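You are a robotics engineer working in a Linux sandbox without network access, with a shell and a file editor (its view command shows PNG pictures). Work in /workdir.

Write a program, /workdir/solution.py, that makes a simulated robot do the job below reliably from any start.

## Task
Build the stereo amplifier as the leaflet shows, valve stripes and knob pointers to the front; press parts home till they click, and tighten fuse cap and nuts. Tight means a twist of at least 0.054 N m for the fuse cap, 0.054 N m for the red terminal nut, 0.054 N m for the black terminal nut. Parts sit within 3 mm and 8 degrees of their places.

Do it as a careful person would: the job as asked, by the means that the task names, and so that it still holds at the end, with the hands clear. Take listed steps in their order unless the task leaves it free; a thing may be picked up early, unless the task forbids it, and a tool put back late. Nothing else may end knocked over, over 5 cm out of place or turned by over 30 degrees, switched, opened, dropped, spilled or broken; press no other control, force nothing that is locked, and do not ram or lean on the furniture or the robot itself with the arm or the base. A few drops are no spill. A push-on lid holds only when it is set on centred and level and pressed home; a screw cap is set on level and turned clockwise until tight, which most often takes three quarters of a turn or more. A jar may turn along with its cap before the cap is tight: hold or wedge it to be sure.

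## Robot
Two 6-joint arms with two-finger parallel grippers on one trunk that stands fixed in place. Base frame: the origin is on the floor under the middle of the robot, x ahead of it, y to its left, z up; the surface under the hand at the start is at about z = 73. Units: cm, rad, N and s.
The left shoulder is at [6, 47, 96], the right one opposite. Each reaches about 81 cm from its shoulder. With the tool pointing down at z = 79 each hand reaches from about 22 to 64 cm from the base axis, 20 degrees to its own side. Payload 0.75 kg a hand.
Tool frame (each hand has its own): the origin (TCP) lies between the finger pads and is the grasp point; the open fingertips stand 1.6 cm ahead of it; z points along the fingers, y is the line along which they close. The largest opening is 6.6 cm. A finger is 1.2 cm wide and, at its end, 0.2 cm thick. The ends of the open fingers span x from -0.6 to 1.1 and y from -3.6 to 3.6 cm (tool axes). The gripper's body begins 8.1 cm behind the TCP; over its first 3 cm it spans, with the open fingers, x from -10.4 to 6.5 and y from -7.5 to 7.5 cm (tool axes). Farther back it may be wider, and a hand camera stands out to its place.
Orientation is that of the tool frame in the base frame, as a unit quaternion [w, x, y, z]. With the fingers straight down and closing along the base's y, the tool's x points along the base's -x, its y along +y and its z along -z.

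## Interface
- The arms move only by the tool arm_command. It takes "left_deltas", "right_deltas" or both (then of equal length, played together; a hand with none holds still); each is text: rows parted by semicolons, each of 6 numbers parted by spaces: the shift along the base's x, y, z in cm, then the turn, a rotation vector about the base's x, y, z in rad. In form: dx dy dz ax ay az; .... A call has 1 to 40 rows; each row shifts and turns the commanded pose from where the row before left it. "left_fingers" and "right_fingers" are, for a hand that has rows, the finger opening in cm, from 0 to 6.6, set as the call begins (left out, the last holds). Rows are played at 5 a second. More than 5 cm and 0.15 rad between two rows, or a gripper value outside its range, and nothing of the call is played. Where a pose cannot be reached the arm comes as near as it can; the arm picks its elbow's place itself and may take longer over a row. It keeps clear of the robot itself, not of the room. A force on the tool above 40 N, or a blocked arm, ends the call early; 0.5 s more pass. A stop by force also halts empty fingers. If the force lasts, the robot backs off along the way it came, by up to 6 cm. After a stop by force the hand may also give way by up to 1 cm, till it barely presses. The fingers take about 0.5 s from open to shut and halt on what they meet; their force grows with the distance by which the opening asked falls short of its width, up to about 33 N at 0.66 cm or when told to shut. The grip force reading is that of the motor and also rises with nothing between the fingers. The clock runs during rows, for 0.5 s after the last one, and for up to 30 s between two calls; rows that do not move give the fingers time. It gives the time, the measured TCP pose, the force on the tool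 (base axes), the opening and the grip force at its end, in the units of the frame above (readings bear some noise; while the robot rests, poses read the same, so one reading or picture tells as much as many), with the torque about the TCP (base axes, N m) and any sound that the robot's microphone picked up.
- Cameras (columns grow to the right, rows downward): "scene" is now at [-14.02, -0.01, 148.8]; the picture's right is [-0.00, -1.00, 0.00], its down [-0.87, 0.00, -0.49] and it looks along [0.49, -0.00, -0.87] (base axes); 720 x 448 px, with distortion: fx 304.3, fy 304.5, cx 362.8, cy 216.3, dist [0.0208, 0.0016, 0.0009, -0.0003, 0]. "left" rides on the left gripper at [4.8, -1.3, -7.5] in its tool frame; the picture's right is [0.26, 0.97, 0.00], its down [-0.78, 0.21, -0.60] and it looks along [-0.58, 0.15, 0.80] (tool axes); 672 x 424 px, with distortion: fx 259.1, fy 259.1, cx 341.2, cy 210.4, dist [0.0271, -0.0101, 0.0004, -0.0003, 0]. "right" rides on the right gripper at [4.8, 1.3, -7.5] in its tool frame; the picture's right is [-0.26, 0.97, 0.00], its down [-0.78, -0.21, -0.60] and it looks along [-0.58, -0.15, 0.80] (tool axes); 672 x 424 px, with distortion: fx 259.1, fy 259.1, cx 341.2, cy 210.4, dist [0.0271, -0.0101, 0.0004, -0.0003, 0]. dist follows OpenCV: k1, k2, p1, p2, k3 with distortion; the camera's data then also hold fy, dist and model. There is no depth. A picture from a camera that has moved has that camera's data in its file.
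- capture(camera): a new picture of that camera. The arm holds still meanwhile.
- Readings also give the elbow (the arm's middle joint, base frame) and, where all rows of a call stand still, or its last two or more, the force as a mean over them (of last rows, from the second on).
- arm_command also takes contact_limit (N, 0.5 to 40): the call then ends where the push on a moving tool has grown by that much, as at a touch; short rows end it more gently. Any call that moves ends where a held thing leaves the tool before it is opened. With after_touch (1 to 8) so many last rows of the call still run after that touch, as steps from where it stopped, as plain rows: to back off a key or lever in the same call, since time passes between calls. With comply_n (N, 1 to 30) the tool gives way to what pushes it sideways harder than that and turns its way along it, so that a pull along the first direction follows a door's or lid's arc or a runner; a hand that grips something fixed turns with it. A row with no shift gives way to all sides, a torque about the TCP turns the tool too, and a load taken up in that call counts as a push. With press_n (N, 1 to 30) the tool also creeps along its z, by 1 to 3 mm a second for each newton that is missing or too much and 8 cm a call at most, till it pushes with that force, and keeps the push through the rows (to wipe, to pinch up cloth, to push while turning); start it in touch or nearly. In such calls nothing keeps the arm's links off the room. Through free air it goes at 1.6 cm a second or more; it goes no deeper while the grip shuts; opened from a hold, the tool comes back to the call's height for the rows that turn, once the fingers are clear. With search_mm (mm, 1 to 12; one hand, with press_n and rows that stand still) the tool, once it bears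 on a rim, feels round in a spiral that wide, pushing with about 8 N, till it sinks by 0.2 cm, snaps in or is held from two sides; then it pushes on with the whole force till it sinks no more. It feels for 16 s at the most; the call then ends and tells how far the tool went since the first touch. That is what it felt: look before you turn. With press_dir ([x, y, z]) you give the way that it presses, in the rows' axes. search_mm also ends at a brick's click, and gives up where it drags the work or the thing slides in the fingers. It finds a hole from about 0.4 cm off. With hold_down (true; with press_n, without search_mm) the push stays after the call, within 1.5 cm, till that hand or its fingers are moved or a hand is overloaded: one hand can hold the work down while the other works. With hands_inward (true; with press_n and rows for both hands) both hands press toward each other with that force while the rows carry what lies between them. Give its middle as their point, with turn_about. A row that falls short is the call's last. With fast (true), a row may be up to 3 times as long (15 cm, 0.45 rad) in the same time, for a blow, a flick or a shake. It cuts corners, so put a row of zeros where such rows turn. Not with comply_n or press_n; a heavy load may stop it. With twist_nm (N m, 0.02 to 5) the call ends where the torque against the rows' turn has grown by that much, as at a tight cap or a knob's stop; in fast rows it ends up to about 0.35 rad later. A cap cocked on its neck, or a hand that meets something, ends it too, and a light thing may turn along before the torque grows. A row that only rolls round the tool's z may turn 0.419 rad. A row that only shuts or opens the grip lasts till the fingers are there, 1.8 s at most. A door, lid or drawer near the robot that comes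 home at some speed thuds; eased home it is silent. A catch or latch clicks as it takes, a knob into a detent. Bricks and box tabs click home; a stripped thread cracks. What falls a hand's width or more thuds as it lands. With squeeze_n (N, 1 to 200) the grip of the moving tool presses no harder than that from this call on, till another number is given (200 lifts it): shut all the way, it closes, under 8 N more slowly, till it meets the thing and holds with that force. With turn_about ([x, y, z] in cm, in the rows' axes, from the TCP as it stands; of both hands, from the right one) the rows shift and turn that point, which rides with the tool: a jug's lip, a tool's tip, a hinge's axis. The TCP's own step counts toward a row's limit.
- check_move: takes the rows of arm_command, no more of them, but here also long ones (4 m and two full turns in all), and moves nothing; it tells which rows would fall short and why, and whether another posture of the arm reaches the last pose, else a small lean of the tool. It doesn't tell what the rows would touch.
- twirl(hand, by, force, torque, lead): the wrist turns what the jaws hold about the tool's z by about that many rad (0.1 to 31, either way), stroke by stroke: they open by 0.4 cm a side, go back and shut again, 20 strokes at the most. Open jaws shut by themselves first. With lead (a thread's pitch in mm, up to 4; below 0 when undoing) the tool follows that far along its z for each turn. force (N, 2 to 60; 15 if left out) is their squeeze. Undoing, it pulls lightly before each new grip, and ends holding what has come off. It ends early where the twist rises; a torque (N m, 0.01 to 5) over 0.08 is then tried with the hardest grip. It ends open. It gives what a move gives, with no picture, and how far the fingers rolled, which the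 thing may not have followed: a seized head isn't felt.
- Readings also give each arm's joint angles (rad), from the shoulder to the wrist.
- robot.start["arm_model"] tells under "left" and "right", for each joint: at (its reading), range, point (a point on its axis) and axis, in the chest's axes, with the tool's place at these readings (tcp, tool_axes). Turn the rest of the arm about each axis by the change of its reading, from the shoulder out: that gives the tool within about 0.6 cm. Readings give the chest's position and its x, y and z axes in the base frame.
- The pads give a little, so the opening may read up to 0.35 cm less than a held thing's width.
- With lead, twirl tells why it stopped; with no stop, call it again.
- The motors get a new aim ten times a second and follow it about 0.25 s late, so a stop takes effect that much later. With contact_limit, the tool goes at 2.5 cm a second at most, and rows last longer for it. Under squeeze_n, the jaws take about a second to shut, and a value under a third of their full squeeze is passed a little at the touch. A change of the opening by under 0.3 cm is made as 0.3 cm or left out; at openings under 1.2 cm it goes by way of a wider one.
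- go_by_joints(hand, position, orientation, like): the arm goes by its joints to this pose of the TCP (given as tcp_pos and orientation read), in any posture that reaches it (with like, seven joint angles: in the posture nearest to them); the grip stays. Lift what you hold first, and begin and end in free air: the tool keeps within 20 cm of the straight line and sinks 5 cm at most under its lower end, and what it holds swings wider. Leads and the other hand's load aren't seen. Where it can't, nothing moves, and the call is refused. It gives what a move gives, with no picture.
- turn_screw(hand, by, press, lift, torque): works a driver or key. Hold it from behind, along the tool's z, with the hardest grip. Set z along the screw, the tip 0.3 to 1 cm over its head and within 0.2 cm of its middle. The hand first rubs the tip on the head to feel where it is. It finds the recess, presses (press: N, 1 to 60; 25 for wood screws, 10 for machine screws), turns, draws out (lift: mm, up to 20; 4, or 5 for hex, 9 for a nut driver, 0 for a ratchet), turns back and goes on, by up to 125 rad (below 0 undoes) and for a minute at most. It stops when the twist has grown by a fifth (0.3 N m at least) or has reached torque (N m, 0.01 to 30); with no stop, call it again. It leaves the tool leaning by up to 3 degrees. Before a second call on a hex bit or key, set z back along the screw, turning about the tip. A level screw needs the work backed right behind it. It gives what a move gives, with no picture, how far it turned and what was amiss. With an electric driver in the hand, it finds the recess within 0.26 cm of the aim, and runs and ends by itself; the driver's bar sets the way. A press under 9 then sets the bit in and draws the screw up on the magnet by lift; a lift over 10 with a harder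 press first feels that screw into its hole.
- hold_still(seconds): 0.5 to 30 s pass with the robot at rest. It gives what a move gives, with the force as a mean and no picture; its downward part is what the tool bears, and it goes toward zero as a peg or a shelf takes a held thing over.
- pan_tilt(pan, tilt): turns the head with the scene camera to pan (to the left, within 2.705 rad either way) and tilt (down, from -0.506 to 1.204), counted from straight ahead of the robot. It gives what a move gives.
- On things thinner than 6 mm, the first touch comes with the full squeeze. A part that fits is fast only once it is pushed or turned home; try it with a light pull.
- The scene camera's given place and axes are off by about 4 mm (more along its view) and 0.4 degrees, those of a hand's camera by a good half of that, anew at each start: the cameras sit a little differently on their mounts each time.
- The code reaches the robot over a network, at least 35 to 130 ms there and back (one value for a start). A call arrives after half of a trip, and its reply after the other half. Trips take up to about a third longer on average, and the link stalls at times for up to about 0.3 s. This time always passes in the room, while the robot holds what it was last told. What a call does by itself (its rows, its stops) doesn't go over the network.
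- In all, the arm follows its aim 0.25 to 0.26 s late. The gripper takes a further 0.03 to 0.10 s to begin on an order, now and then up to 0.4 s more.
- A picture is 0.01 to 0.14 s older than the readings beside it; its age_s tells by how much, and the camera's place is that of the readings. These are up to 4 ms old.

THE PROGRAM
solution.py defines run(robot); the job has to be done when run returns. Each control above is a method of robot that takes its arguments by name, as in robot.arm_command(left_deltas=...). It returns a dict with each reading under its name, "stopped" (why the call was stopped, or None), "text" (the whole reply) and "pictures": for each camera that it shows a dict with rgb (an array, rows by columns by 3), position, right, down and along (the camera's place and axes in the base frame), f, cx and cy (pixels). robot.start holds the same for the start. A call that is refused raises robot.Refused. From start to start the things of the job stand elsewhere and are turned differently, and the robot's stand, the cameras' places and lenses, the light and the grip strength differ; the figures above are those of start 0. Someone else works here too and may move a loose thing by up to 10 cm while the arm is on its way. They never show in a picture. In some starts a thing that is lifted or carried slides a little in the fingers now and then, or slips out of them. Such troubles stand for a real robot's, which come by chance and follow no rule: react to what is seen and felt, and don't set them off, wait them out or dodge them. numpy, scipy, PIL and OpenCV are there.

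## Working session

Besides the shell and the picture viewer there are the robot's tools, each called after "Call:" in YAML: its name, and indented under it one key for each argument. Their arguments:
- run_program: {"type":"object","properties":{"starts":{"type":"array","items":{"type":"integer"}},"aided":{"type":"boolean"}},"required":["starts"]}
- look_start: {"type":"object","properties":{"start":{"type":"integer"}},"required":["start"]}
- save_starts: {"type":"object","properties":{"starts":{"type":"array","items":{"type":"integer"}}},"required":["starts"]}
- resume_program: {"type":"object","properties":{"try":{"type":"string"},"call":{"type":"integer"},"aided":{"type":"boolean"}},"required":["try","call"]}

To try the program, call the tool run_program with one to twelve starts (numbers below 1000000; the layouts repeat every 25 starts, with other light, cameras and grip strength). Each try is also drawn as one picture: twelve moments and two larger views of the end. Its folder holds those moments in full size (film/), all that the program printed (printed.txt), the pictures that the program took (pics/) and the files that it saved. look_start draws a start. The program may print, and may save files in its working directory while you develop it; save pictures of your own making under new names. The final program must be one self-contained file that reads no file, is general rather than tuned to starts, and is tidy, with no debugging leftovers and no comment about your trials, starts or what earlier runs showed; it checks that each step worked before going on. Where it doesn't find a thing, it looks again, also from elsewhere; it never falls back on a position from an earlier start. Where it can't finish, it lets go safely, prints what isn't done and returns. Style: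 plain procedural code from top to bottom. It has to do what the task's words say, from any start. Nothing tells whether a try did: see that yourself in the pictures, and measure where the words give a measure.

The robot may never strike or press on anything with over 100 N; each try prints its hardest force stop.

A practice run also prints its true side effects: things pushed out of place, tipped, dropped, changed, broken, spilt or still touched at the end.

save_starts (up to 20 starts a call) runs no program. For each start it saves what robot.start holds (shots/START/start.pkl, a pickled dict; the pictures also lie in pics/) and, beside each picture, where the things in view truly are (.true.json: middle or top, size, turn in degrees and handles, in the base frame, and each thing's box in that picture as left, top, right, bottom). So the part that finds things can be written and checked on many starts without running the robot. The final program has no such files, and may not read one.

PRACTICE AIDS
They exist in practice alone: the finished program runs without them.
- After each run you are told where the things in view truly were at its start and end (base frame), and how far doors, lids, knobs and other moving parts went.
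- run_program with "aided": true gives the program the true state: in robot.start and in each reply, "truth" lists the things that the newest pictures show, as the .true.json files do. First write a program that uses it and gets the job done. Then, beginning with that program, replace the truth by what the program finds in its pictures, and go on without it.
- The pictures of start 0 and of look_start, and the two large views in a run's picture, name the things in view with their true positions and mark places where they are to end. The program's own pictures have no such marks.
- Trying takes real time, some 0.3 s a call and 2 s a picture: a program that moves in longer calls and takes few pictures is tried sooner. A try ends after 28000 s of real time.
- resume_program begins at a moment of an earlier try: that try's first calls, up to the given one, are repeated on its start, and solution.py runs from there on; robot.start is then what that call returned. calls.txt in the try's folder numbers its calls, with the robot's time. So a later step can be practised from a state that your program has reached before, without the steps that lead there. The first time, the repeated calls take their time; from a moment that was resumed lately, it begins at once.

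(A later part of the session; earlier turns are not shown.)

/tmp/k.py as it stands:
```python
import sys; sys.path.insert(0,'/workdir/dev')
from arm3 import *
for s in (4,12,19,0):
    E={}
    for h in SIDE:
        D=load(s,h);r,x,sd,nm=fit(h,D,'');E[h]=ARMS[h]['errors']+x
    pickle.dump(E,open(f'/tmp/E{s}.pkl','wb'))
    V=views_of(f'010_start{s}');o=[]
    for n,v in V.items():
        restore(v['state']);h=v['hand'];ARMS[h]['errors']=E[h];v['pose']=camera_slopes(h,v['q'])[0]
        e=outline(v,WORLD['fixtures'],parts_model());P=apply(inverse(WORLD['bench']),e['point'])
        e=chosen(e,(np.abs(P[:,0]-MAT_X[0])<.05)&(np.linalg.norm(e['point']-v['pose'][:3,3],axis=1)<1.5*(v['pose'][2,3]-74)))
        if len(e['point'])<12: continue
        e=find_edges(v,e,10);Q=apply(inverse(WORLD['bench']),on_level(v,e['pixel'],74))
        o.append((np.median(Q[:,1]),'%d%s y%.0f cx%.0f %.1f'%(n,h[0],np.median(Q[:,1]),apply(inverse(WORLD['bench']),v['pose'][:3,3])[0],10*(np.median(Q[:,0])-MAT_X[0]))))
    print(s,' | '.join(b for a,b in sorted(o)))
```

```bash
cd /workdir; cat src/50*.py src/52*.py src/67*.py
```

```text
# ---------------------------------------------------------------------------
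# Driving the arms. The joints sag and trail their aims by their friction, and
# their readings are off by amounts that are estimated from pictures of the bench.
# ---------------------------------------------------------------------------

WORLD = {}
ARMS = {}
# For each joint, in rad or rad per N m: sag under weight, friction, its growth with weight, give under a push.
SAG = np.array([0, 2.3, 1.9, 6, 6, 0]) * 1e-3
FRICTION = np.array([2.3, 7.5, 6, 2.2, 3.6, 2.8]) * 1e-3
LOAD_FRICTION = np.array([0, 1.1, 0.5, 2, 2.5, 0]) * 1e-3
GIVE = np.array([4.5, 4.5, 5, 18, 18, 30]) * 1e-3
# Joint offsets, camera mount (shift, turn) and arm base (shift, turn).
ERROR_SPREAD = np.repeat([0.015, 0.06, 0.2, 0.004, 1.5, 0.012], 3)
TOUCH = 5.5
STILL = np.zeros(6)
NEIGHBOURS = np.mgrid[-4:5, -4:5, -4:5].reshape(3, -1).T


def read_joints(reply, hand):
    """Joint angles, sharpened by the finer readings of the tool and the elbow."""
    q = np.delete(np.array(reply[hand + "_joint angles"], float), 2)
    tool, points, axes = arm_chain(hand, q)
    elbow = np.cross(axes, points[2] - points) * (np.arange(6) < 2)[:, None]
    slopes = np.vstack([np.cross(axes, tool[:3, 3] - points).T, elbow.T, 10 * np.eye(6)])
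    misses = np.r_[reply[hand + "_tcp_pos"] - tool[:3, 3], reply[hand + "_elbow"] - points[2], np.zeros(6)]
    return q + np.linalg.lstsq(slopes, misses, rcond=None)[0]


def note_readings(reply):
    for hand, arm in ARMS.items():
        arm.update(q=read_joints(reply, hand), opening=reply[hand + "_opening"],
                   force=np.array(reply[hand + "_force"], float))
    note_sounds(reply)


def note_sounds(reply):
    for line in reply["text"].splitlines():
        if line.startswith("heard"):
            WORLD["clicks"] += line.count("snap") + line.count("click") - line.count("pop")


def usual_slack(hand, q):
    """The leads of the aim at which each joint begins to turn back, and to turn on."""
    tool, points, axes = arm_chain(hand, q)
    weights = ((7.8, 0.35 * points[0] + 0.65 * points[2], 1), (10.9, (points[2] + points[3]) / 2, 2),
               (11.0, points[3] + 8.6 * tool[:3, 2], 4))
    load = sum(np.sum(np.cross(middle - points, -Z * weight / 100) * axes, 1) * (np.arange(6) <= last)
               for weight, middle, last in weights)
    return np.outer((-1, 1), FRICTION + LOAD_FRICTION * np.abs(load)) - SAG * load


def set_up_arms(robot):
    WORLD.clear()
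    WORLD.update(robot=robot, parts=[], unseen=[], clicks=0, dice=np.random.default_rng(0))
    for hand in SIDE:
        q = read_joints(robot.start, hand)
        mount = inverse(tool_pose(hand, q)) @ stated_camera_pose(robot.start["pictures"][hand])
        slack = usual_slack(hand, q)
        ARMS[hand] = {"aim": q + slack.mean(0), "slack": slack, "heading": np.zeros(6), "stated mount": mount,
                      "errors": np.zeros(18), "doubt": np.diag(ERROR_SPREAD ** 2), "sightings": [],
                      "local error": np.eye(4), "load": None}
    note_readings(robot.start)


def base_error(hand):
    arm = ARMS[hand]
    shift, turn = arm["errors"][12:15], arm["errors"][15:]
    return arm["local error"] @ frame(shoulder(hand) + shift, rot(turn)) @ frame(-shoulder(hand))


def true_tool(hand, q=None):
    """Where the tool truly is at the given, or else the present, joint readings."""
    arm = ARMS[hand]
    return base_error(hand) @ tool_pose(hand, (arm["q"] if q is None else q) + arm["errors"][:6])


def camera_mount(hand):
    return nudged(ARMS[hand]["stated mount"], ARMS[hand]["errors"][6:12])


def clear_of_deck(hand, q):
    """Whether the robot, which goes by its readings alone, will find its hand clear of its own deck."""
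    angles = q.reshape(-1, 6) * np.where([1, 0, 0, 1, 0, 1], -SIDE[hand], 1)
    if not len(angles):
        return np.zeros(q.shape[:-1], bool)
    upper = Rotation.from_euler("ZY", angles[:, :2])
    lower = upper * Rotation.from_euler("Y", angles[:, 2:3] - np.pi / 2)
    wrist = shoulder(hand) + upper.apply(UPPER_ARM) + lower.apply(FOREARM * X)
    turn = (lower * Rotation.from_euler("XYX", angles[:, 3:])).as_matrix() @ FLANGE_TO_TOOL
    points = wrist[:, ::2, None] + turn[:, ::2] @ (HAND_BODY[:, :3] + WRIST_TO_TCP * Z).T
    gaps = np.linalg.norm((points - DECK_EDGE[:, None]).clip(0), axis=1) - HAND_BODY[:, 3]
    return (gaps.min(1) > 0.4).reshape(q.shape[:-1])


def joints_for(hand, poses, margin=0.05):
    """The joint readings at which the tool truly has each pose; NaN where it is out of reach."""
    q = inverse_kinematics(hand, inverse(base_error(hand)) @ poses, ARMS[hand]["errors"][:6], margin)
    return np.where(clear_of_deck(hand, np.nan_to_num(q))[..., None], q, np.nan)


def point_slopes(hand, point):
    """How a point of the tool moves with each joint."""
    tool, points, axes = arm_chain(hand, ARMS[hand]["q"] + ARMS[hand]["errors"][:6])
    return np.cross(axes, apply(tool, point) - points)


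def command(hand, rows, fingers=None, **options):
    if fingers is not None:
        options[hand + "_fingers"] = float(np.clip(fingers, 0, WIDE_OPEN))
    text = "; ".join(" ".join("%.5f" % value for value in row) for row in rows)
    reply = WORLD["robot"].arm_command(**{hand + "_deltas": text}, **options)
    note_readings(reply)
    reply["cut short"] = bool(reply["stopped"]) or "out of reach" in reply["text"]
    if reply["cut short"]:
        slack = usual_slack(hand, ARMS[hand]["q"])
        ARMS[hand].update(aim=ARMS[hand]["q"] + slack.mean(0), slack=slack, heading=np.zeros(6))
    return reply


def play(hand, aims, pace=1.0, rest=0, **options):
    """Sends the arm's aim through the given joint angles, then lets it rest for some rows."""
    arm = ARMS[hand]
    rows, pose = [], tool_pose(hand, arm["aim"])
    for aim in aims:
        step = difference(tool_pose(hand, aim), pose)
        count = 1 + int(max(np.linalg.norm(step[:3]) / 4, np.linalg.norm(step[3:]) / 0.135,
                            np.abs(aim - arm["aim"]).max() / 0.22) / pace)
        while True:
            poses = [pose] + [tool_pose(hand, q) for q in np.linspace(arm["aim"], aim, count + 1)[1:]]
            steps = np.array([difference(b, a) for a, b in zip(poses, poses[1:])])
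            if np.all(np.linalg.norm(steps.reshape(-1, 2, 3), axis=2) < (4.8, 0.145)):
                break
            count += 1
        rows += list(steps)
        arm["aim"], pose = aim, poses[-1]
    rows += [STILL] * rest
    for first in range(0, len(rows), 40):
        reply = command(hand, rows[first:first + 40], **options)
        if reply["cut short"]:
            break
    return reply


def drive(hand, path, **options):
    """Moves through joint readings, with each aim set ahead by the joints' slack."""
    arm = ARMS[hand]
    aims, before, heading = [], arm["q"], arm["heading"]
    for q in path:
        heading = np.where(np.abs(q - before) > 0.002, np.sign(q - before), heading)
        slack = usual_slack(hand, q)
        aims.append(q + slack.mean(0) + heading * np.ptp(slack, axis=0) / 2)
        before = q
    reply = play(hand, aims, **options)
    if not reply["cut short"]:
        miss = (path[-1] - arm["q"]) * (options.get("rest", 0) > 0 and abs(bearing(hand)) < 9)
        play_share = 0.7 * miss.clip(-0.012, 0.012)
        arm.update(slack=slack + play_share, aim=arm["aim"] - miss + play_share, heading=heading)
    return reply


def learn_slack(hand, before):
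    """In free air, a joint that has just moved is at one end of its slack, and none is beyond it."""
    arm = ARMS[hand]
    moved, lead = arm["q"] - before, arm["aim"] - arm["q"]
    for j in range(6):
        end = int(lead[j] > arm["slack"][:, j].mean())
        way, surplus = 2 * end - 1, lead[j] - arm["slack"][end, j]
        if moved[j] * way > 0.0015 or surplus * way > 0:
            arm["slack"][slice(None) if way == arm["heading"][j] else end, j] += surplus
        if moved[j] * way > 0.0015:
            arm["heading"][j] = way


def shift_aim(hand, shifts):
    """Shifts the aim by the given steps. Tells whether they were played."""
    aim = inverse_kinematics(hand, shifted(tool_pose(hand, ARMS[hand]["aim"]), np.sum(shifts, 0)), 0, -0.15)
    if np.isnan(aim[0]) or command(hand, [np.r_[shift, 0, 0, 0] for shift in shifts] + [STILL])["cut short"]:
        return False
    ARMS[hand]["aim"] = aim
    return True


def shift_to(hand, point, target):
    """Brings a point of the tool to a place nearby. The aim is only shifted, as turns are played coarsely."""
    arm = ARMS[hand]
    tool, points, axes = arm_chain(hand, arm["aim"])
    per_shift = np.linalg.inv(np.hstack([np.cross(axes, tool[:3, 3] - points), axes]))[:3]
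    slopes = point_slopes(hand, point)
    miss = target - apply(true_tool(hand), point)
    shift, before = miss, arm["q"]
    for step in (0.3, 0.1, 0.04, 0.015):
        shifts = shift + step * NEIGHBOURS
        lead = arm["aim"] - arm["q"] + shifts @ per_shift
        left = (miss - (lead - lead.clip(*arm["slack"])) @ slopes) * (1, 1, 0.3)
        shift = shifts[np.argmin(np.sum(left ** 2 + 0.004 * (shifts - miss) ** 2, 1))]
    count = 1 + int(np.linalg.norm(shift) / 0.7)
    played = shift_aim(hand, [shift / count] * count)
    if played and -TOUCH - 2.5 < bearing(hand) < TOUCH:
        learn_slack(hand, before)
    return played


def bearing(hand):
    """How hard the tool bears down, in N, going by the shoulder's torque. Friction adds a little."""
    _, points, axes = arm_chain(hand, ARMS[hand]["q"])
    lever = np.cross(axes[1], points[3] - points[1])
    return lever @ ARMS[hand]["force"] / lever[2]
# ---------------------------------------------------------------------------
# Paths that keep clear of the bench, the parts and the other arm.
# ---------------------------------------------------------------------------

def arm_balls(hand, q, opening, loaded=True):
    """Balls that fill a hand, its forearm and what it holds."""
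    arm = ARMS[hand]
    tool, points, _ = arm_chain(hand, q + arm["errors"][:6])
    balls = [moved_balls(tool, SHUT_HAND + opening * HAND_SPREAD),
             np.column_stack([np.linspace(points[3], points[2], 6)[1:], np.full(5, 4.5)])]
    if loaded and arm["load"]:
        part = arm["load"]
        radius = np.linalg.norm(part["model"]["half"][0, :2]) if part["symmetry"] == 2 else part["radius"]
        heights = np.linspace(part["foot"] + 0.6 * radius, part["top"] - 0.6 * radius, 5)
        balls.append(moved_balls(tool @ part["pose"], np.array([(0, 0, z, radius) for z in heights])))
    return moved_balls(base_error(hand), np.vstack(balls))


def arm_model(hand):
    balls = arm_balls(hand, ARMS[hand]["q"], ARMS[hand]["opening"])
    return joined([solid(BALL, b[:3], [b[3] + 1.3] * 3, SHINY, weight=0) for b in balls if b[3] > 0.4])


def all_obstacles(hand):
    return joined([obstacles(ARMS[hand]["load"]), arm_model(OTHER[hand])] + WORLD["unseen"])


def rising(hand, q, height):
    """Joint readings that lift the tool straight up, or about the shoulder where that is out of reach."""
    path, count = [q], int(np.ceil(height / 2))
    for _ in range(count):
        pose = true_tool(hand, path[-1])
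        lifted = joints_for(hand, shifted(pose, Z * height / count))
        if np.isnan(lifted[0]):
            lifted = path[-1].copy()
            lifted[1] -= height / count / np.linalg.norm(pose[:3, 3] - shoulder(hand))
        path.append(lifted)
    return path


def way_to(hand, start, goal, opening, model):
    """Joint readings that lead up, across and down to the goal with as much room as its ends allow, or None."""
    ups, downs = rising(hand, start, 16), rising(hand, goal, 16)
    own = [room(model, np.array([arm_balls(hand, q, opening) for q in path]), 3) for path in (ups, downs)]
    usable = [np.minimum.accumulate(r.min(1)) > min(r[0].min(), 0.5) - 0.15 for r in own]
    most = np.min([r[some].max(0) for r, some in zip(own, usable)], 0) - 0.15
    for i, j in sorted(itertools.product((0, 1, 2, 4, 6, 8), repeat=2), key=sum):
        count = 2 + int(np.abs(ups[i] - downs[j]) @ (50, 40, 30, 15, 15, 10) / 3)
        needed = most.clip(-0.6, min(2.5, 0.15 * count))
        if usable[0][i] and usable[1][j] and np.all(np.minimum(own[0][i], own[1][j]) > needed):
            across = np.linspace(ups[i], downs[j], count)
            balls = np.array([arm_balls(hand, q, opening) for q in across])
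            if np.all(room(model, balls, 3) > needed) and clear_of_deck(hand, across[1:]).all():
                return ups[1:i + 1] + downs[j::-1]
    return None


def any_way_to(hand, goal, opening):
    """A way to the goal, if need be by a place of retreat from either end; or None."""
    start, model = ARMS[hand]["q"], all_obstacles(hand)
    path = way_to(hand, start, goal, opening, model)
    retreats = [home_joints(hand)]
    for tool in (true_tool(hand), true_tool(hand, goal)):
        retreats += [joints_for(hand, shifted(tool, 6 * way + Z)) for way in (-tool[:3, 2], X, -X, Y, -Y)]
    for q in retreats:
        if not path and np.isfinite(q[0]) and room(model, arm_balls(hand, q, opening), 2).min() > 1:
            first = way_to(hand, start, q, opening, model)
            second = first and way_to(hand, q, goal, opening, model)
            path = second and first + second
    return path


def home_joints(hand):
    return inverse_kinematics(hand, frame((26, 38 * SIDE[hand], 105), DOWN), 0, 0)


def travel(hand, goal, fingers=None):
    """Takes the arm to the given joint readings. Tells whether it got there."""
    arm = ARMS[hand]
    if np.isnan(goal[0]):
        return False
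    if np.abs(goal - arm["q"]).max() > 0.3:
        arm["local error"] = np.eye(4)
    for _ in range(3):
        path = any_way_to(hand, goal, max(arm["opening"], fingers or 0))
        if not path:
            return False
        if drive(hand, path, fingers=fingers, rest=2)["stopped"]:
            lift(hand, 3.0)
        if np.linalg.norm(difference(true_tool(hand, goal), true_tool(hand)) * np.repeat([1, 12], 3)) < 2:
            return True
    return False


def go_home(hand):
    return np.abs(ARMS[hand]["q"] - home_joints(hand)).max() < 0.1 or travel(hand, home_joints(hand))


def make_way(hand):
    """Gets the other arm out of a hand's way."""
    return go_home(OTHER[hand]) or (go_home(hand) and go_home(OTHER[hand]))


def lift(hand, height, **options):
    return drive(hand, rising(hand, ARMS[hand]["q"], height)[1:], pace=0.25, **options)


def height_over(hand, point, goal):
    return apply(true_tool(hand), point)[2] - apply(goal, point)[2]


def offset_from(hand, point, goal):
    return (apply(true_tool(hand), point) - apply(goal, point)) * (1, 1, 0)


def lower(hand, point, goal):
    """Lowers a point of the tool to its place in a goal pose, correcting sideways on the way down."""
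    for _ in range(22):
        height = height_over(hand, point, goal)
        if height < 0.08 or bearing(hand) > TOUCH + 2:
            break
        centred = np.linalg.norm(offset_from(hand, point, goal)) < min(0.06 + 0.2 * height, 0.2)
        step = np.clip(0.45 * height, 0.2, 0.8) if centred else 0.05
        if not shift_to(hand, point, apply(goal, point) + max(height - step, 0) * Z):
            break


def draw_up(hand, point, height, pull=18):
    """Raises a point of the tool straight up, pulling no harder than given. Tells whether it came free."""
    start = true_tool(hand)
    for k in range(30):
        risen = height_over(hand, point, start)
        if risen > height or bearing(hand) < -pull:
            return risen > height
        step = 0.3 + 0.6 * max(risen, 0) * (np.linalg.norm(offset_from(hand, point, start)) < 0.25)
        if not shift_to(hand, point, apply(start, point) + max(risen + step, 0.2 * k) * Z):
            return not lift(hand, height - risen + 0.3)["stopped"]
    return False
def plan_stroke(part, seat):
    """The hand and the tool poses for the best clockwise stroke round a cap or nut; or None."""
    height = part["grips"][0] + part["proud"] / 2
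    table = grasp_table([(height, rot(pitch * Y), part["width"], 10 - 10 * np.cos(pitch)) for pitch in PITCHES],
                        pinch_point(part))
    costs, lengths = grasp_costs(part, seat, table, obstacles(part)), (3, 5, 8, 12, 16)
    runs = np.array([np.max([np.roll(costs, k, 2) for k in range(length + 1)], 0) + 40 / length for length in lengths])
    for best in np.argsort(runs, axis=None)[:np.isfinite(runs).sum()]:
        n, k, row, spin = np.unravel_index(best, runs.shape)
        hand, tools = list(SIDE)[k], seat @ table["tool"][row, spin - np.arange(lengths[n] + 1)]
        if np.abs(np.diff(joints_for(hand, tools), axis=0)).max() < 0.6:
            log("screw", hand, np.degrees(PITCHES[row]), lengths[n])
            return hand, tools
    return None


def screw_down(part, seat):
    """Turns a cap or nut, stroke by stroke, till its twist stops the hand twice running. Tells whether it did.
    Such a stop jerks the hand back, so a last short stroke follows, in which the fingers slip."""
    part["width"], point = 2 * part["radius"], pinch_point(part)
    stroke = plan_stroke(part, seat)
    if not stroke or not reach_round(part, stroke[0], inverse(part["pose"]) @ stroke[1][0]):
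        return False
    hand, tools = stroke
    path, steps, stops = joints_for(hand, tools, 0), 0, 0
    while np.isfinite(path).all() and steps < len(SPINS) * (3 + 15 * part["proud"]):
        command(hand, [STILL] * 5, fingers=0, squeeze_n=20)
        if not grips(hand, part):
            break
        if stops == 2:
            reply = drive(hand, list(path[1:3]), pace=0.5)
            log("stroke", hand, point, tools[2], reply, -1)
            break
        reply = drive(hand, list(path[1:]), pace=0.5 if stops else 1.0, twist_nm=TIGHT)
        reached = int(np.argmin(np.abs(path - ARMS[hand]["q"]).sum(1)))
        stops = ("torque" in str(reply["stopped"])) * (1 + stops * (reached < 2))
        steps += max(reached, 4)
        log("stroke", hand, point, tools[reached], reply, reached)
        command(hand, [STILL] * 2, fingers=part["width"] + 1.1)
        drive(hand, list(path[max(reached - 1, 0)::-1]), rest=1)
        for _ in range(3):
            if np.linalg.norm(apply(true_tool(hand), point) - apply(tools[0], point)) > 0.12:
                shift_to(hand, point, apply(tools[0], point))
    let_go(part, hand)
    return stops == 2
```

```bash
cd /workdir; cat dev/e.py dev/x.py dev/sub.py dev/o.sh dev/k.py; cat src/00*.py
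```

```text
from x import *
from t import *
import traceback
def start_no(): return int(os.getcwd().split('start')[-1].split('_')[0])
def f1(a,n=1): return '['+' '.join(('%.'+str(n)+'f')%v for v in np.ravel(a))+']'
def log(tag,*a):
    R=WORLD['robot']
    if tag in ('inspect','held','before'):
        part,pose,views=a[:3];d=difference(pose,part_pose(part))
        R.note('fit',dict(tag=tag,name=part['name'],pose=pose,guess=part_pose(part),views=[v['n'] for v in views],match=a[3],index=[p is part for p in WORLD['parts']].index(True)))
        print(' ',R.n,tag,[v['n'] for v in views],f1([v['match'] for v in views],2),'d',f1(d[:3]*10),f1(np.degrees(d[3:]),0),f1(a[3:],2),*([where(part,pose),truth_line(dict(part,pose=pose))] if tag=='inspect' else []))
    elif tag in ('sink','push','hover','feel'):
        h,p,goal,f=a;T=true_tool(h)
        print('   ',R.n,tag,f1((apply(T,p)-apply(goal,p))*10),f1(np.degrees(difference(T,goal)[3:])),'%.0f'%f,'F',f1(ARMS[h]['force'],0))
    elif tag=='stroke':
        h,p,goal,r,k=a;T=true_tool(h)
        print('   ',R.n,tag,k,f1((apply(T,p)-apply(goal,p))*10),'tq',r[h+'_torque'],'F',f1(ARMS[h]['force'],0),ARMS[h]['opening'])
    elif tag=='candidate': print('      cand',a[0]['name'],where(a[0],a[1]),f1(a[2:],2))
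    elif tag=='search':
        R.note('survey',[v['n'] for v in a[0]]);names=[n for n,_ in STEPS]
        for p in WORLD['parts']: names.remove(p['name'])
        print(' ',R.n,'SEARCH',len(a[0]),'views reach',a[1],'missing',names)
    elif tag=='plan': m=a[0];print(' ',R.n,'plan',m['hand'],'pitch %.0f'%pitch_of(m['grasp']),'h %.1f'%apply(m['grasp'],FINGERTIP)[2],'w',m['width'],'last' if m['last'] else 'rest '+f1(apply(inverse(WORLD['bench']),m['place'][:3,3])),'%.1f'%m['cost'])
    elif tag=='seated': print(' ',R.n,'SEATED',a[0]['fast'],f1(a[1]*(10,10,57.3)),truth_line(a[0]))
    else: print(' ',R.n,tag,*[f1(x,2) if isinstance(x,np.ndarray) else '%.2f'%x if isinstance(x,float) else x for x in a])
L.log=log
def yaw_of(pose): return np.degrees(wrap(np.arctan2(pose[1,0],pose[0,0])-np.pi/2))
def where(part,pose): return f1(apply(inverse(WORLD['bench']),middle_of(part,pose)))+' t%.0f'%np.degrees(np.arccos(np.clip(pose[2,2],-1,1)))+(' y%.0f'%yaw_of(pose) if part['symmetry']<=2 else '')
def truth_line(part):
    R=WORLD['robot'];c=[x for x in R.truth or [] if x['name']==part['name']]
    if not c: return ''
    b=WORLD['bench'][:3,3];o=min([np.array(v) for v in ((38.4,10,79.2),(48.4,0,79.2),(53.4,0,79.2))],key=lambda v:np.linalg.norm(v-b))
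    t=min(c,key=lambda x:np.linalg.norm(x['centre']-o-middle_of(part)+b));return f"TRUE {f1(t['centre']-o)} yaw {t['yaw']} tilt {t['tilt']}"
_carry=L.carry_out
def carry(name,seat):
    R=WORLD['robot'];print('==',name,seat[1],R.n,'t',R.t,'cpu %.0f'%time.process_time())
    if ONLY and STEPS.index((name,seat)) not in ONLY: return True
    R.note('state',dict(WORLD={k:v for k,v in WORLD.items() if k!='robot'},ARMS=ARMS,step=STEPS.index((name,seat))))
    try:
        if not _carry(name,seat): print('  STEP FAILED')
    except Exception:
        traceback.print_exc(file=sys.stdout)
        for h in SIDE:
            if ARMS[h]['load']: let_go(ARMS[h]['load'],h)
    return not os.path.exists('/workdir/STOP')
L.carry_out=carry
ONLY=[]
def run(robot):
    sys.stdout=open('out.txt','w',1);R=Rec(robot);L.run(R);print('END',R.n,'t',R.t,'cpu %.0f'%time.process_time())
import os
os.environ['OMP_NUM_THREADS']='1';os.environ['OPENBLAS_NUM_THREADS']='1'
import L
from L import *
cv2.setNumThreads(1)
DOWN=np.diag([-1.,1,-1])
def rv(*a): return rot(np.radians(a))
class Rec:
    """records every call; pictures are kept as PNG bytes"""
    def __init__(s,robot):
        s.robot=robot; s.start=robot.start; s.Refused=robot.Refused; s.n=0; s.f=open('log.pkl','wb'); s.k=0; s.put('start',{},robot.start); s.truth=robot.start.get('truth'); s.all_truth=[]
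    def put(s,name,k,r):
        r=dict(r); r['pictures']={c:dict(p,rgb=cv2.imencode('.png',p['rgb'],[16,1])[1]) for c,p in r.get('pictures',{}).items()}
        if s.f.tell()>25e6: s.k+=1;s.f=open('log%02d.pkl'%s.k,'wb')
        pickle.dump((s.n,name,k,r),s.f); s.f.flush()
    def note(s,name,data): pickle.dump((s.n,name,data,{}),s.f); s.f.flush()
    def __getattr__(s,name):
        def f(**k):
            r=getattr(s.robot,name)(**k); s.n+=1; s.put(name,k,r); s.last=r; s.t=r.get('t') or s.__dict__.get('t',0)
            if r.get('truth'): s.truth=r['truth'];s.all_truth+=r['truth']
            x=[l for l in r['text'].split('\n') if not l.startswith(('left_','right_','t:','chest','head','left joints','right joints','taken','stops so far'))]
            if x: print(f'   [{s.n}]',x)
            return r
        return f
_take=L.take_view
def take_view(h):
    v=_take(h);R=WORLD['robot'];v['n']=R.n
    R.note('v',dict(pose=v['pose'],hand=h,match=v['match'],bench=WORLD['bench'],chassis=WORLD['chassis'],arms={k:{x:a[x] for x in ('q','opening','errors','stated mount','local error')} for k,a in ARMS.items()},
        parts=[(p['name'],p['pose'],p['hand'],p['fitted']) for p in WORLD['parts']]))
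    return v
L.take_view=take_view
def sub(f,a,b,n=1):
    f='/workdir/src/'+f if '/' not in f else f
    import glob;f=glob.glob(f+'*')[0]
    s=open(f).read();assert a in s,(f,a);open(f,'w').write(s.replace(a,b) if n==0 else s.replace(a,b,n))
def fn(f,name,text):
    """replaces a whole function"""
    import glob,re;f=glob.glob('/workdir/src/'+f+'*')[0];s=open(f).read()
    i=s.index('def '+name+'(');m=re.search(r'\n\n\n\S',s[i:]);j=i+m.start()+3 if m else len(s)
    open(f,'w').write((s[:i]+(text.strip('\n')+'\n\n\n' if text else '')+s[j:]).rstrip('\n')+'\n')
#!/bin/bash
# o.sh run from to : the log between two call numbers
awk -v a=$2 -v b=$3 '{n=$1; gsub(/[][]/,"",n); if (n ~ /^[0-9]+$/) c=n+0; if (c>=a && c<=b) print}' /workdir/runs/$1/out.txt | grep -Ev "${4:- sink | cand }" | sed -E 's/; the commanded pose is now the measured one//; s/\(the readings are from after the stop\)//; s/tool went since the first touch//; s/it sank and bears again, or is held from two sides/sank/' | cut -c1-170
# valve yaw data + key tolerance
from e import *
import e
def true_yaw(part):
    R=WORLD['robot'];c=[x for x in R.all_truth if x['name']==part['name']]
    b=WORLD['bench'][:3,3];o=min([np.array(v) for v in ((38.4,10,79.2),(48.4,0,79.2),(53.4,0,79.2))],key=lambda v:np.linalg.norm(v-b))
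    c=[x for x in c if np.linalg.norm((x['centre']-o-middle_of(part)+b)[:2])<2];return c[-1]['yaw']
def tolerance(part,seat):
    R=WORLD['robot'];place=on_chassis(seat)
    part['pose']=part['pose']@turned(np.radians(true_yaw(part)-yaw_of(part['pose'])),Z)
    move=plan_transfer(part,place,obstacles(part));log('plan',move)
    if not move['last']: return
    part['width']=move['width'];hand=move['hand'];origin=part['pose']
    if not pick_up(part,hand,move['grasp']): return
    rim=part['rise'];hands=[hand];local=frame(seat)
    point,goal,_=take_aim(part,'chassis',local,hands);travel(hand,joints_over(hand,goal,rim+2));hands+=[OTHER[hand]]*watch(part)
    for dy in (0,4,-4,7,-7,10,-10,14,-14,20,-20):
        p=local@turned(np.radians(dy),Z)
        point,goal,ok=take_aim(part,'chassis',p,hands)
        if not ok: continue
        come_down(hand,goal,rim+.7);point,goal,ok=take_aim(part,'chassis',p,hands)
        lower(hand,point,shifted(goal,rim*Z));log('hover',hand,point,goal,bearing(hand));h=sink(hand,point,goal)
        if h>entry_level(part): push_down(hand,point,goal,6);h=height_over(hand,point,goal)
        R.capture(camera='scene');print('TRY',part['name'],dy,'h %.2f'%h,truth_line(part))
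        relax(hand);draw_up(hand,point,rim+1.3-height_over(hand,point,goal))
    put_away(part,origin)
def run(robot):
    sys.stdout=open('out.txt','w',1);R=Rec(robot);set_up_arms(R);find_bench();calibrate_arms()
    tol=start_no() in TOL
    if tol: search_everywhere(2.5)
    else:
        WORLD['parts']=[new_part(n,on_bench(h)) for n,h in RACK_HOLES[:5]]
        WORLD['unseen']=[placed(joined([box(-12,0,-30,MAT_LEVEL+6.3,24,116,SHINY)]),WORLD['bench'])]
    for part in [p for p in WORLD['parts'] if p['name'].endswith('valve')]:
        print('==',part['name']);views=[];guess=part['pose']
        for k in range(4): views+=look_closely(part,views)
        R.note('close',dict(name=part['name'],guess=guess,views=[v['n'] for v in views]))
        for n in range(2,len(views)+1):
            pose,match,margin=resting_pose(part,guess,views[:n]);log('inspect',part,pose,views[:n],match,margin)
        part['pose']=pose
    if tol:
        for name,seat in (STEPS[12],STEPS[17],STEPS[16]): tolerance(nearest_loose(name,seat),seat)
    for h in SIDE: make_way(h)
TOL=(0,6,9)
import itertools
import math

import cv2
import numpy as np
from scipy import ndimage
from scipy.spatial.transform import Rotation
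```

```bash
cd /workdir; cat src/56*.py src/60*.py; cat dev/pt.py; cat dev/L.py
```

```text
# ---------------------------------------------------------------------------
# Fitting a part's pose to pictures.
# ---------------------------------------------------------------------------

NOISE = np.random.default_rng(0).normal(size=(6, 1200, 6))
RESTING_SPREAD = np.array([0.4, 0.4, 0.25, 0.08, 0.08, 0.2])


def part_edges(view, model, others):
    """The edge points of a part that a view shows. Glass hides nothing."""
    glass = np.all(model["colour"] == GLASS, 1)
    found = [outline(view, chosen(model, ~glass), others, 3.5)]
    if glass.any():
        found.append(outline(view, dict(model, weight=model["weight"] * glass), others, 3.5))
    return joined(found)


def pose_slopes(slope, points, pivot, spread):
    """How each edge moves in its picture, for a shift along or a turn about each axis of a pivot by its spread."""
    return np.hstack([slope @ pivot[:3, :3], np.cross(points - pivot[:3, 3], slope) @ pivot[:3, :3]]) * spread


def stepped(pose, pivot, step):
    return pivot @ nudged(np.eye(4), step) @ inverse(pivot) @ pose


def search_step(views, outlines, pivot, spread, taken, reach):
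    """The step, in units of the spread, that puts most of the outlines on edges; found by a swarm of guesses."""
    offsets = np.arange(-36, 36.1, 0.75)
    slopes = np.vstack([pose_slopes(edge_slopes(view, edges), edges["point"], pivot, spread)
                        for view, edges in zip(views, outlines)]).astype(np.float32)
    strength = np.vstack([edge_strength(view, edges, offsets) for view, edges in zip(views, outlines)])
    weight = np.concatenate([edges["weight"] for edges in outlines])
    some = slice(0, None, 1 + len(weight) // 400)
    slopes, strength, weight = slopes[some], strength[some], weight[some] / (weight[some].sum() + 5)
    gain = strength / (strength + 20)
    gain -= 0.6 * ndimage.uniform_filter1d(gain, 13)
    blur = reach * np.sqrt(weight @ np.sum(slopes ** 2, 1))
    steps = np.zeros((40, 6))
    for k, noise in enumerate(NOISE):
        size = 1.3 * 0.55 ** k
        steps = np.vstack([steps, np.repeat(steps, 30, 0) + reach * size * noise])
        table = ndimage.gaussian_filter1d(ndimage.maximum_filter1d(gain, 1 + 2 * int(0.2 * blur * size)),
                                          0.5 + 0.2 * blur * size)
        index = ((steps.astype(np.float32) @ slopes.T - offsets[0]) / 0.75 + 0.5).clip(0, len(offsets) - 1)
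        scores = table[np.arange(len(table)), index.astype(int)] @ weight - 0.002 * np.sum((taken + steps) ** 2, 1)
        steps = steps[np.argsort(-scores)[:40]]
    return steps[:5].mean(0)


def fit_pose(model, views, others, guess, pivot, spread, reaches=(1.0, 0.4)):
    """A model's pose near a guess, and the share of its edges that the views confirm."""
    taken = np.zeros(6)
    for reach in reaches + (0,):
        pose = stepped(guess, pivot, taken * spread)
        outlines = [part_edges(view, placed(model, pose), others) for view in views]
        if reach:
            taken += search_step(views, outlines, stepped(pivot, pivot, taken * spread), spread, taken, reach)
    found = [find_edges(view, edges, 2.5) for view, edges in zip(views, outlines)]
    miss, slope = (np.concatenate(column) for column in zip(*map(edge_errors, views, found)))
    found = joined(found)
    slopes = pose_slopes(slope, found["point"], stepped(pivot, pivot, taken * spread), spread)
    for scale in (2.5, 1.8, 1.4, 1.2, 1.2):
        weighted = slopes.T * found["weight"] * trust(miss, scale) * 0.5
        step = np.linalg.solve(weighted @ slopes + np.eye(6), weighted @ miss - taken)
        taken, miss = taken + step, miss - slopes @ step
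    match = found["weight"] @ trust(miss, 2.0) / (joined(outlines)["weight"].sum() + 5)
    return stepped(guess, pivot, taken * spread), match


def evidence(model, views, others):
    """Grows with each edge of a model that the views have, and falls with each that they lack."""
    total = 0
    for view in views if model["weight"].any() else []:
        edges = part_edges(view, model, others)
        strength = edge_strength(view, edges, np.linspace(-1.2, 1.2, 3)).max(1)
        total += edges["weight"] @ (strength / (strength + 12) - 0.42)
    return total


def like_turns(part):
    """The turns of a part that move only its stripe, pointer or pins."""
    if part["symmetry"] == 2:
        middle = frame(Z * part["top"] / 2)
        faces = [turned(angle, Y) for angle in SPINS[::6]] + [turned(angle, X) for angle in SPINS[6::12]]
        return [middle @ face @ turned(spin, Z) @ inverse(middle) for face in faces for spin in (0, np.pi / 2)]
    return [turned(spin, Z) for spin in (np.radians(np.arange(0, 360, 8)) if part["symmetry"] == 1 else [0])]


def marks_of(part):
    """Which of a part's solids tell how it is turned about its axis."""
    model = part["model"]
    return ((model["centre"][:, 1] != 0) | (model["form"] == BOX)) & (np.arange(len(model["form"])) > 0)


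def resting_pose(part, guess, views):
    """A part's pose near a guess, whichever way round it is; its match; and by how much that way round beats any other."""
    model, others = part["model"], joined([WORLD["fixtures"], parts_model(part)])
    marks = marks_of(part)
    upright = part["symmetry"] == 1 and guess[2, 2] > 0.9
    fits = []
    for _ in range(1 if upright or part["symmetry"] == 2 or part["fastening"] == "loose" else 3):
        fits.append(fit_pose(chosen(model, ~marks), views, others, guess, frame(middle_of(part, guess)),
                             RESTING_SPREAD)[0])
        guess = fits[-1] @ frame(Z * (part["top"] + part["foot"]), rot(np.pi * Y))
    ways = []
    for pose in fits[-2:]:
        body = evidence(placed(chosen(model, ~marks), pose), views, others)
        ways += [(body + evidence(placed(dict(model, weight=marks * 1.0), pose @ turn), views, others), pose @ turn)
                 for turn in like_turns(part)]
    best, pose = max(ways, key=lambda way: way[0])
    rivals = [score for score, other in ways if np.linalg.norm(difference(other, pose)[3:]) > 0.7]
    pose, match = fit_pose(model, views, others, pose, frame(middle_of(part, pose)), 0.5 * RESTING_SPREAD, (0.5,))
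    return pose, match, best - max(rivals, default=-np.inf)
# ---------------------------------------------------------------------------
# Choosing grasps. A part that no hand can take straight to its seat is set down
# on the way, turned or within the other hand's reach, and taken anew.
# ---------------------------------------------------------------------------

PITCHES = np.radians([0, 180] + [side * angle for side in (1, -1)
                                 for angle in (15, 25, 35, 45, 53, 60, 68, 90, 115, 127, 135, 150)])
# Gaps between an open finger and the part, and how unwelcome each is.
FINGER_GAPS = ((0.55, 0.0), (0.3, 1.0))
TRANSFER_COST = 3.0


def pinch_point(part):
    """The point of the tool at which it pinches a part."""
    return FINGERTIP - Z * min(0.1 + 0.3 * part["radius"], 0.7)


def grasp_table(rows, point):
    """From rows of height, turn, width and cost: the tool's poses in a part's frame, by row and spin."""
    tools = [[frame(height * Z, rot(spin * Z) @ turn @ DOWN) for spin in SPINS] for height, turn, _, _ in rows]
    return {"tool": np.array(tools) @ frame(-point),
            "width": np.array([row[2] for row in rows]), "cost": np.array([row[3] for row in rows])}


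def grasps(part):
    """The ways to take a part: by its sides, or for want of room by its ends."""
    rows = [(height, rot(pitch * Y), 2 * part["radius"], 0.8 * rank)
            for rank, height in enumerate(part["grips"]) for pitch in PITCHES]
    length = part["top"] - part["foot"]
    if part["symmetry"] == 2:
        shallow = [(height, turn, width, cost + 1.5) for height, turn, width, cost in rows]
        return joined([grasp_table(rows, pinch_point(part)), grasp_table(shallow, FINGERTIP + 0.9 * Z)])
    if length < WIDE_OPEN - 0.7:
        rows += [(part["top"] - length / 2, rot(side * np.pi / 2 * X), length, 4.0) for side in (-1, 1)]
    return grasp_table(rows, pinch_point(part))


def posture_cost(q):
    cost = 2.0 * np.exp(-np.minimum(q - JOINT_LOW, JOINT_HIGH - q) / 0.22).sum(-1)
    return np.nan_to_num(cost + 0.03 * np.abs(q[..., 5]) + 0.1 * np.abs(q[..., 3]), nan=np.inf)


def hand_room(model, tools, openings):
    balls = SHUT_HAND + np.minimum(openings, WIDE_OPEN)[:, None, None] * HAND_SPREAD
    return room(model, moved_balls(tools, balls), 1.0).min(-1, initial=1.0)


def grasp_costs(part, pose, table, model, rise=2.0, roll=0.05, gaps=FINGER_GAPS):
    """For each hand and grasp, how awkward it is; infinite if it is out of reach or the hand has no room."""
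    tools = pose @ table["tool"]
    costs = np.full((2,) + tools.shape[:2], np.inf, np.float32)
    worth = (np.abs(tools[..., 2, 1]) < roll) & (tools[..., 2, 2] < -0.3) & np.isfinite(table["cost"])[:, None]
    if part["symmetry"] == 2:
        worth &= np.arange(len(SPINS)) % 6 == 0
    for k, hand in enumerate(SIDE):
        low, high = (joints_for(hand, frame(z * Z) @ tools[worth], 0.1) for z in (0, rise))
        costs[k][worth] = (posture_cost(low) + posture_cost(high)) / 2
    worth &= np.isfinite(costs).any(0)
    tools, rows = tools[worth], np.nonzero(worth)[0]
    crowding = np.inf
    for gap, extra in gaps:
        spare = hand_room(model, tools, table["width"][rows] + 2 * gap)
        crowding = np.minimum(crowding, np.where(spare > -0.05, extra + 3 * np.exp(-spare.clip(-0.1) / 0.2), np.inf))
    costs[:, worth] += crowding + table["cost"][rows] + 1.5 * (1 + tools[:, 2, 2]) + 8 * tools[:, 2, 1] ** 2
    return costs


def free_spots(part, model):
    """Well spread places on the mat, in the bench's frame, where there is room for a part."""
    model = chosen(model, model["centre"][:, 2] > TABLE_HEIGHT + 1.05)
    edge = 1.5 + part["top"] / 2
    spots = np.mgrid[MAT_X[0] + edge:4, MAT_Y[0] + edge:MAT_Y[1] - edge].reshape(2, -1).T
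    points = apply(WORLD["bench"], np.column_stack([spots, np.full(len(spots), MAT_LEVEL + 0.8)]))
    spare = room(model, np.column_stack([points, np.full(len(points), part["radius"])]), 6)
    spare -= 0.005 * np.abs(points[:, 1])
    found = []
    while spare.max() > 0.8 and len(found) < 16:
        found.append(spots[np.argmax(spare)])
        spare[np.linalg.norm(spots - found[-1], axis=1) < 5.5] = 0
    return found


def resting_places(part, model, lying):
    """Free places to stand a part in, or to lay it down in."""
    model = chosen(model, model["centre"][:, 2] > TABLE_HEIGHT + 1.05)
    if lying:
        places = [on_bench((x, y, MAT_LEVEL + part["radius"]), rot(yaw * Z) @ rot(np.pi / 2 * Y))
                  @ frame(-part["top"] / 2 * Z) for x, y in free_spots(part, model) for yaw in SPINS[::2]]
        body = np.array([(0, side * part["radius"], z, 0.5) for side in (-1, 0, 1)
                         for z in np.linspace(part["foot"], part["top"], 5)])
        return [pose for pose in places if room(model, moved_balls(pose, body), 1).min() > 0]
    holes = [on_bench(hole) for name, hole in RACK_HOLES if name == part["name"]]
    if holes or part["foot"] < -0.1:
        return [pose for pose in holes if room(parts_model(part), np.r_[pose[:3, 3] + Z, 1][None], 1) > 0]
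    return [on_bench((x, y, MAT_LEVEL)) for x, y in free_spots(part, model)]


def ways_round(costs, count):
    """For each grasp, its least cost over so many equal turns of the part about its axis."""
    return np.tile(costs.reshape(*costs.shape[:2], count, -1).min(2), count)


def plan_transfer(part, seat, model, whim=0.0):
    """The first move on the best way to a seat: its hand, its grasp and where it puts the part; or None.
    Without a seat, the part is just moved aside. Some whim varies the choice after a failure."""
    table, count = grasps(part), part["symmetry"]
    here = grasp_costs(part, part["pose"], table, model, roll=0.55)
    if np.isinf(here.min()):
        return None
    here += WORLD["dice"].uniform(0, whim, here.shape[:2])[..., None]
    direct = [] if seat is None else [(seat, grasp_costs(part, seat, table, model, part["rise"] + 1.5))]
    onward = ways_round(direct[0][1], count) if direct else np.zeros_like(here)
    usual = (table["cost"] == 0) | (here.min((0, 2)) < here.min() + 0.7)
    usual |= bool(direct) & (onward.min((0, 2)) < onward.min() + 0.7)
    at_rest = dict(table, cost=np.where(usual, table["cost"], np.inf))
    options, rests = direct, []
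    for lying in (False, True):
        best = min([(here + ways_round(costs, count)).min() for _, costs in options], default=np.inf)
        if best < here.min() + onward.min() + TRANSFER_COST + (2 * lying if count == 2 else 6 * lying):
            break
        for pose in resting_places(part, model if direct else obstacles(), lying):
            costs = grasp_costs(part, pose, at_rest, model, gaps=FINGER_GAPS[:1]) + 0.5 * lying
            rests += [(pose @ turned(SPINS[k], Z), np.roll(costs, -k, 2))
                      for k in range(0, len(SPINS) // count, 6 if count == 2 else 2)]
        for _ in range(2):
            options = direct + [(pose, costs + TRANSFER_COST + (costs + onward).min()) for pose, costs in rests]
            onward = ways_round(np.min([onward] + [costs for _, costs in options], 0), count)
    totals = [(here + ways_round(costs, count)).min() for _, costs in options]
    if np.isinf(min(totals, default=np.inf)):
        return None
    place, costs = options[np.argmin(totals)]
    k, row, spin = np.unravel_index(np.argmin(here + ways_round(costs, count)), here.shape)
    turns = np.arange(0, len(SPINS), len(SPINS) // count)
    turn = turns[np.argmin(costs[k, row, (spin + turns) % len(SPINS)])]
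    return {"hand": list(SIDE)[k], "grasp": table["tool"][row, spin], "width": table["width"][row],
            "place": place @ turned(SPINS[turn], Z), "last": place is seat, "cost": min(totals)}
"""the planner on the cached layouts"""
import os;os.environ['OMP_NUM_THREADS']='1';os.environ['OPENBLAS_NUM_THREADS']='1'
from t import *
def short(n): return {'output valve':'outv','rectifier valve':'rect','small driver valve':'smallv','red terminal nut':'red','black terminal nut':'black'}.get(n,n.split()[-1][:5])
def load(s):
    st,P=pickle.load(open(f'cache/pw{s}.pkl','rb'));restore(st);WORLD['parts']=[new_part(*p) for p in P]
    for h in SIDE: ARMS[h]['local error']=np.eye(4)
if __name__=='__main__':
  for s in map(int,sys.argv[1:]):
    load(s);o=[];t=time.time();n=0
    for name,seat in STEPS:
        c=[(plan_transfer(p,on_bench(seat),obstacles(p)),p) for p in sorted(WORLD['parts'],key=lambda p:np.linalg.norm(middle_of(p)-on_bench(seat)[:3,3])) if p['name']==name and not p['fitted']][:1 if 'transf' in name else 2]
        if not c: continue
        pl,p=min(c,key=lambda a:a[0]['cost'] if a[0] else 1e9);cost=pl['cost'] if pl else 99;w=short(name)+(':%.0f'%cost if pl else ':NONE%s%s'%(apply(inverse(WORLD['bench']),middle_of(p))[:2].round(),'(alone ok)' if plan_transfer(p,on_bench(seat),obstacles(*[q for q in WORLD['parts'] if not q['fitted']])) else ''))
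        for i in range(5):
            if not pl: break
            n+=1;w+=' %s%s'%(pl['hand'][0].upper(),'%.0f'%pitch_of(pl['grasp']) if pl['width']==2*p['radius'] else 'end');p['pose']=pl['place']
            if pl['last']: break
            pl=plan_transfer(p,on_bench(seat),obstacles(p))
            if not pl: w+=' LOST';cost=99
        p.update(pose=on_bench(seat),fitted=True)
        if cost>11: o.append(w)
    print(s,stand(s)[0].round(),'%.0fs'%(time.time()-t),n,' | '.join(o),flush=True)
import glob,pickle,sys,os,time
for _f in sorted(glob.glob('/workdir/src/[0-8]*.py')): exec(compile(open(_f).read(),_f,'exec'))
np.set_printoptions(precision=3,suppress=True,linewidth=170)
def rpose(r,h):
    q=r[h+'_orientation']
    return frame(r[h+'_tcp_pos'],Rotation.from_quat([q[1],q[2],q[3],q[0]]).as_matrix())
def rq(r,h): return np.delete(r[h+'_joint angles'],2)
def cpose(c):
    u,_,v=np.linalg.svd(np.column_stack([c['right'],c['down'],c['along']])); return frame(c['position'],u@v)
def grid(im,x0,y0,sc,step=50):
    im=cv2.resize(im,None,fx=sc,fy=sc,interpolation=cv2.INTER_CUBIC)
    for x in range(0,800,step):
        u=int((x-x0+.5)*sc); cv2.line(im,(u,0),(u,8),(0,255,255),1); cv2.putText(im,str(x),(u+2,18),0,.4,(0,255,255))
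        for y in range(0,500,step): cv2.drawMarker(im,(u,int((y-y0+.5)*sc)),(0,255,255),0,4)
    for y in range(0,500,step):
        v=int((y-y0+.5)*sc); cv2.putText(im,str(y),(2,v+4),0,.4,(0,255,255))
    return im
def fq(r,h):
    q0=rq(r,h);q=q0.copy()
    T,P,A=arm_chain(h,q);J=np.c_[np.cross(A,T[:3,3]-P),A].T;Je=(np.cross(A,P[2]-P)*(np.arange(6)<2)[:,None]).T
    w=1/np.repeat([.004,.0006,.0005,.0005,.004],3)
    b=np.r_[difference(rpose(r,h),T),np.zeros(6),r[h+'_elbow']-P[2]];M=np.vstack([J,np.eye(6),Je])
    d=np.linalg.lstsq(M*w[:,None],b*w,rcond=None)[0]
    return q+d
exec(open('/workdir/dev/old.py').read())
def readlog(d):
    d=glob.glob(f'/workdir/runs/{d}')[0];out=[]
    for name in sorted(glob.glob(d+'/log*.pkl')):
        with open(name,'rb') as f:
            while True:
                try: out.append(pickle.load(f))
                except Exception: break
    return out
def pic(e):
    p=list(e[3]['pictures'].values())[0];return dict(p,rgb=cv2.imdecode(p['rgb'],1))
def tri(pairs):
    A=np.zeros((3,3));b=np.zeros(3)
    for v,p in pairs:
        d=unit(rays(v,p));M=np.eye(3)-np.outer(d,d);A+=M;b+=M@v['pose'][:3,3]
    return np.linalg.solve(A,b)
def draw(v,points,sc=2,col=(255,0,255),im=None):
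    if im is None: im=cv2.resize(v['image'].clip(0,255).astype('uint8')[:,:,::-1],None,fx=sc,fy=sc,interpolation=cv2.INTER_CUBIC)
    for p in project(v,points): cv2.circle(im,tuple(((p+.5)*sc*16-8).astype(int)),12,col,-1,cv2.LINE_AA,4)
    return im
def montage(ims,cols,out='/tmp/m.png'):
    H=max(i.shape[0] for i in ims);W=max(i.shape[1] for i in ims)
    ims=[cv2.copyMakeBorder(np.ascontiguousarray(i),0,H-i.shape[0],0,W-i.shape[1],0) for i in ims]
    cols=min(cols,len(ims))
    while len(ims)%cols: ims.append(ims[0]*0)
    cv2.imwrite(out,np.vstack([np.hstack(ims[i:i+cols]) for i in range(0,len(ims),cols)]))
def restore(d):
    WORLD['bench']=d['bench'];WORLD['parts']=[];WORLD['unseen']=[];WORLD['dice']=np.random.default_rng(0);place_chassis(d.get('chassis',d['bench']));WORLD['surroundings']=surroundings_model()
    for h in SIDE: ARMS[h]=dict({'local error':np.eye(4)},load=None,**d['arms'][h])
    WORLD['parts']=[dict(new_part(n,p),hand=h,fitted=f) for n,p,h,f in d['parts']]
    for p in WORLD['parts']:
        if p['hand']: ARMS[p['hand']]['load']=p
def views_of(run,want=None):
    """{call number: view}; restores the world of the last one"""
    log=readlog(run);out={}
    for a,e in zip(log,log[1:]):
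        if e[1]=='v' and (want is None or e[0] in want):
            v=make_view(pic(a));d=e[2];restore(d);h=d['hand']
            v.update(hand=h,pose=camera_slopes(h,ARMS[h]['q'])[0]);mark_robot(v)
            v.update(pose=d['pose'],match=d['match'],state=d,n=e[0],truth=a[3].get('truth'),q=ARMS[h]['q']);out[e[0]]=v
    return out
def crop(v,c,r,size=300,points=None,gain=1,label=None,up=Z):
    """an upright, centred crop of radius r cm round the point c"""
    eye=v['pose'][:3,3];z=unit(c-eye);x=unit(np.cross(z,up));d=np.linalg.norm(c-eye)
    w=dict(pose=frame(eye,np.c_[x,np.cross(z,x),z]),f=np.ones(2)*size/2/r*d,centre=np.ones(2)*(size-1)/2)
    g=np.mgrid[:size,:size].T.astype(float);m=project(v,eye+10*rays(w,g)).astype('f4')
    im=cv2.remap(v['image'],m,None,cv2.INTER_CUBIC).clip(0,255)
    im=np.ascontiguousarray((255*(im/255)**(1/gain)).astype('uint8')[:,:,::-1])
    for P,col in zip(points or [],((255,0,255),(0,255,0),(0,255,255))):
        for p in project(w,P): cv2.circle(im,tuple((p*16).astype(int)),8,col,-1,cv2.LINE_AA,4)
    cv2.putText(im,str(v.get('n','') if label is None else label),(2,12),0,.4,(0,255,255));return im
def closeups(name):
    C=[c for c in pickle.load(open('/tmp/close.pkl','rb')) if any(n in c['name'] for n in name.split('|'))]
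    for c in C:
        for v in c['views']: v['image']=v['image'].astype('f4')
    return C
```

```bash
cd /workdir; for r in runs/021*; do awk '/^==/{n=$2" "$3} /SEATED/{print n, $0}' $r/out.txt; done | sort | awk '{$3="";print}' | cut -c1-110 | awk '{k=$1$2; c[k]++; print}' | grep -Ev "tilt (0|1|2|3)(\.[0-9])?$" | head -50; grep -h " held " runs/021*/out.txt | grep -c "\[0.25\]"; for r in runs/021*; do echo $r $(grep " held " $r/out.txt | grep -E "\[0.2[0-9]\]$" | awk '{print $1}'); done
```

```text
pilot lamp  SEATED True [0.7 0.1 2.5]
pilot lamp  SEATED True [0.3 0.0 3.9]
pilot lamp  SEATED True [1.0 -0.1 8.8]
pilot lamp  SEATED True [0.6 -0.2 5.2]
pilot lamp  SEATED True [2.3 0.3 16.3]
pilot lamp  SEATED True [1.0 -0.3 9.5]
pilot lamp  SEATED True [0.6 -0.5 4.2]
pilot lamp  SEATED True [0.6 -0.4 7.6]
small driver  SEATED True [0.8 2.0 7.1] TRUE [-2.9 5.5 3.2] yaw -90.0 tilt 7
small driver  SEATED True [0.9 1.6 5.7] TRUE [-2.7 -5.5 3.2] yaw -89.0 tilt 6
small driver  SEATED True [0.7 1.4 5.3] TRUE [-2.9 5.5 3.2] yaw -91.0 tilt 5
small driver  SEATED True [0.3 1.2 3.8] TRUE [-2.7 -5.4 3.2] yaw -90.0 tilt 4
small driver  SEATED True [0.6 2.0 5.4] TRUE [-2.4 -5.5 3.2] yaw -88.0 tilt 5
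small driver  SEATED True [0.7 2.3 7.7] TRUE [-2.7 -5.6 3.2] yaw -90.0 tilt 8
15
runs/021_start0
runs/021_start1 1899 1904 1927 1935 1946 1963 1968
runs/021_start12
runs/021_start2
runs/021_start6 1742 1751 1774 1781 1878 1888 1929 1939 1965
runs/021_start9 1280
```

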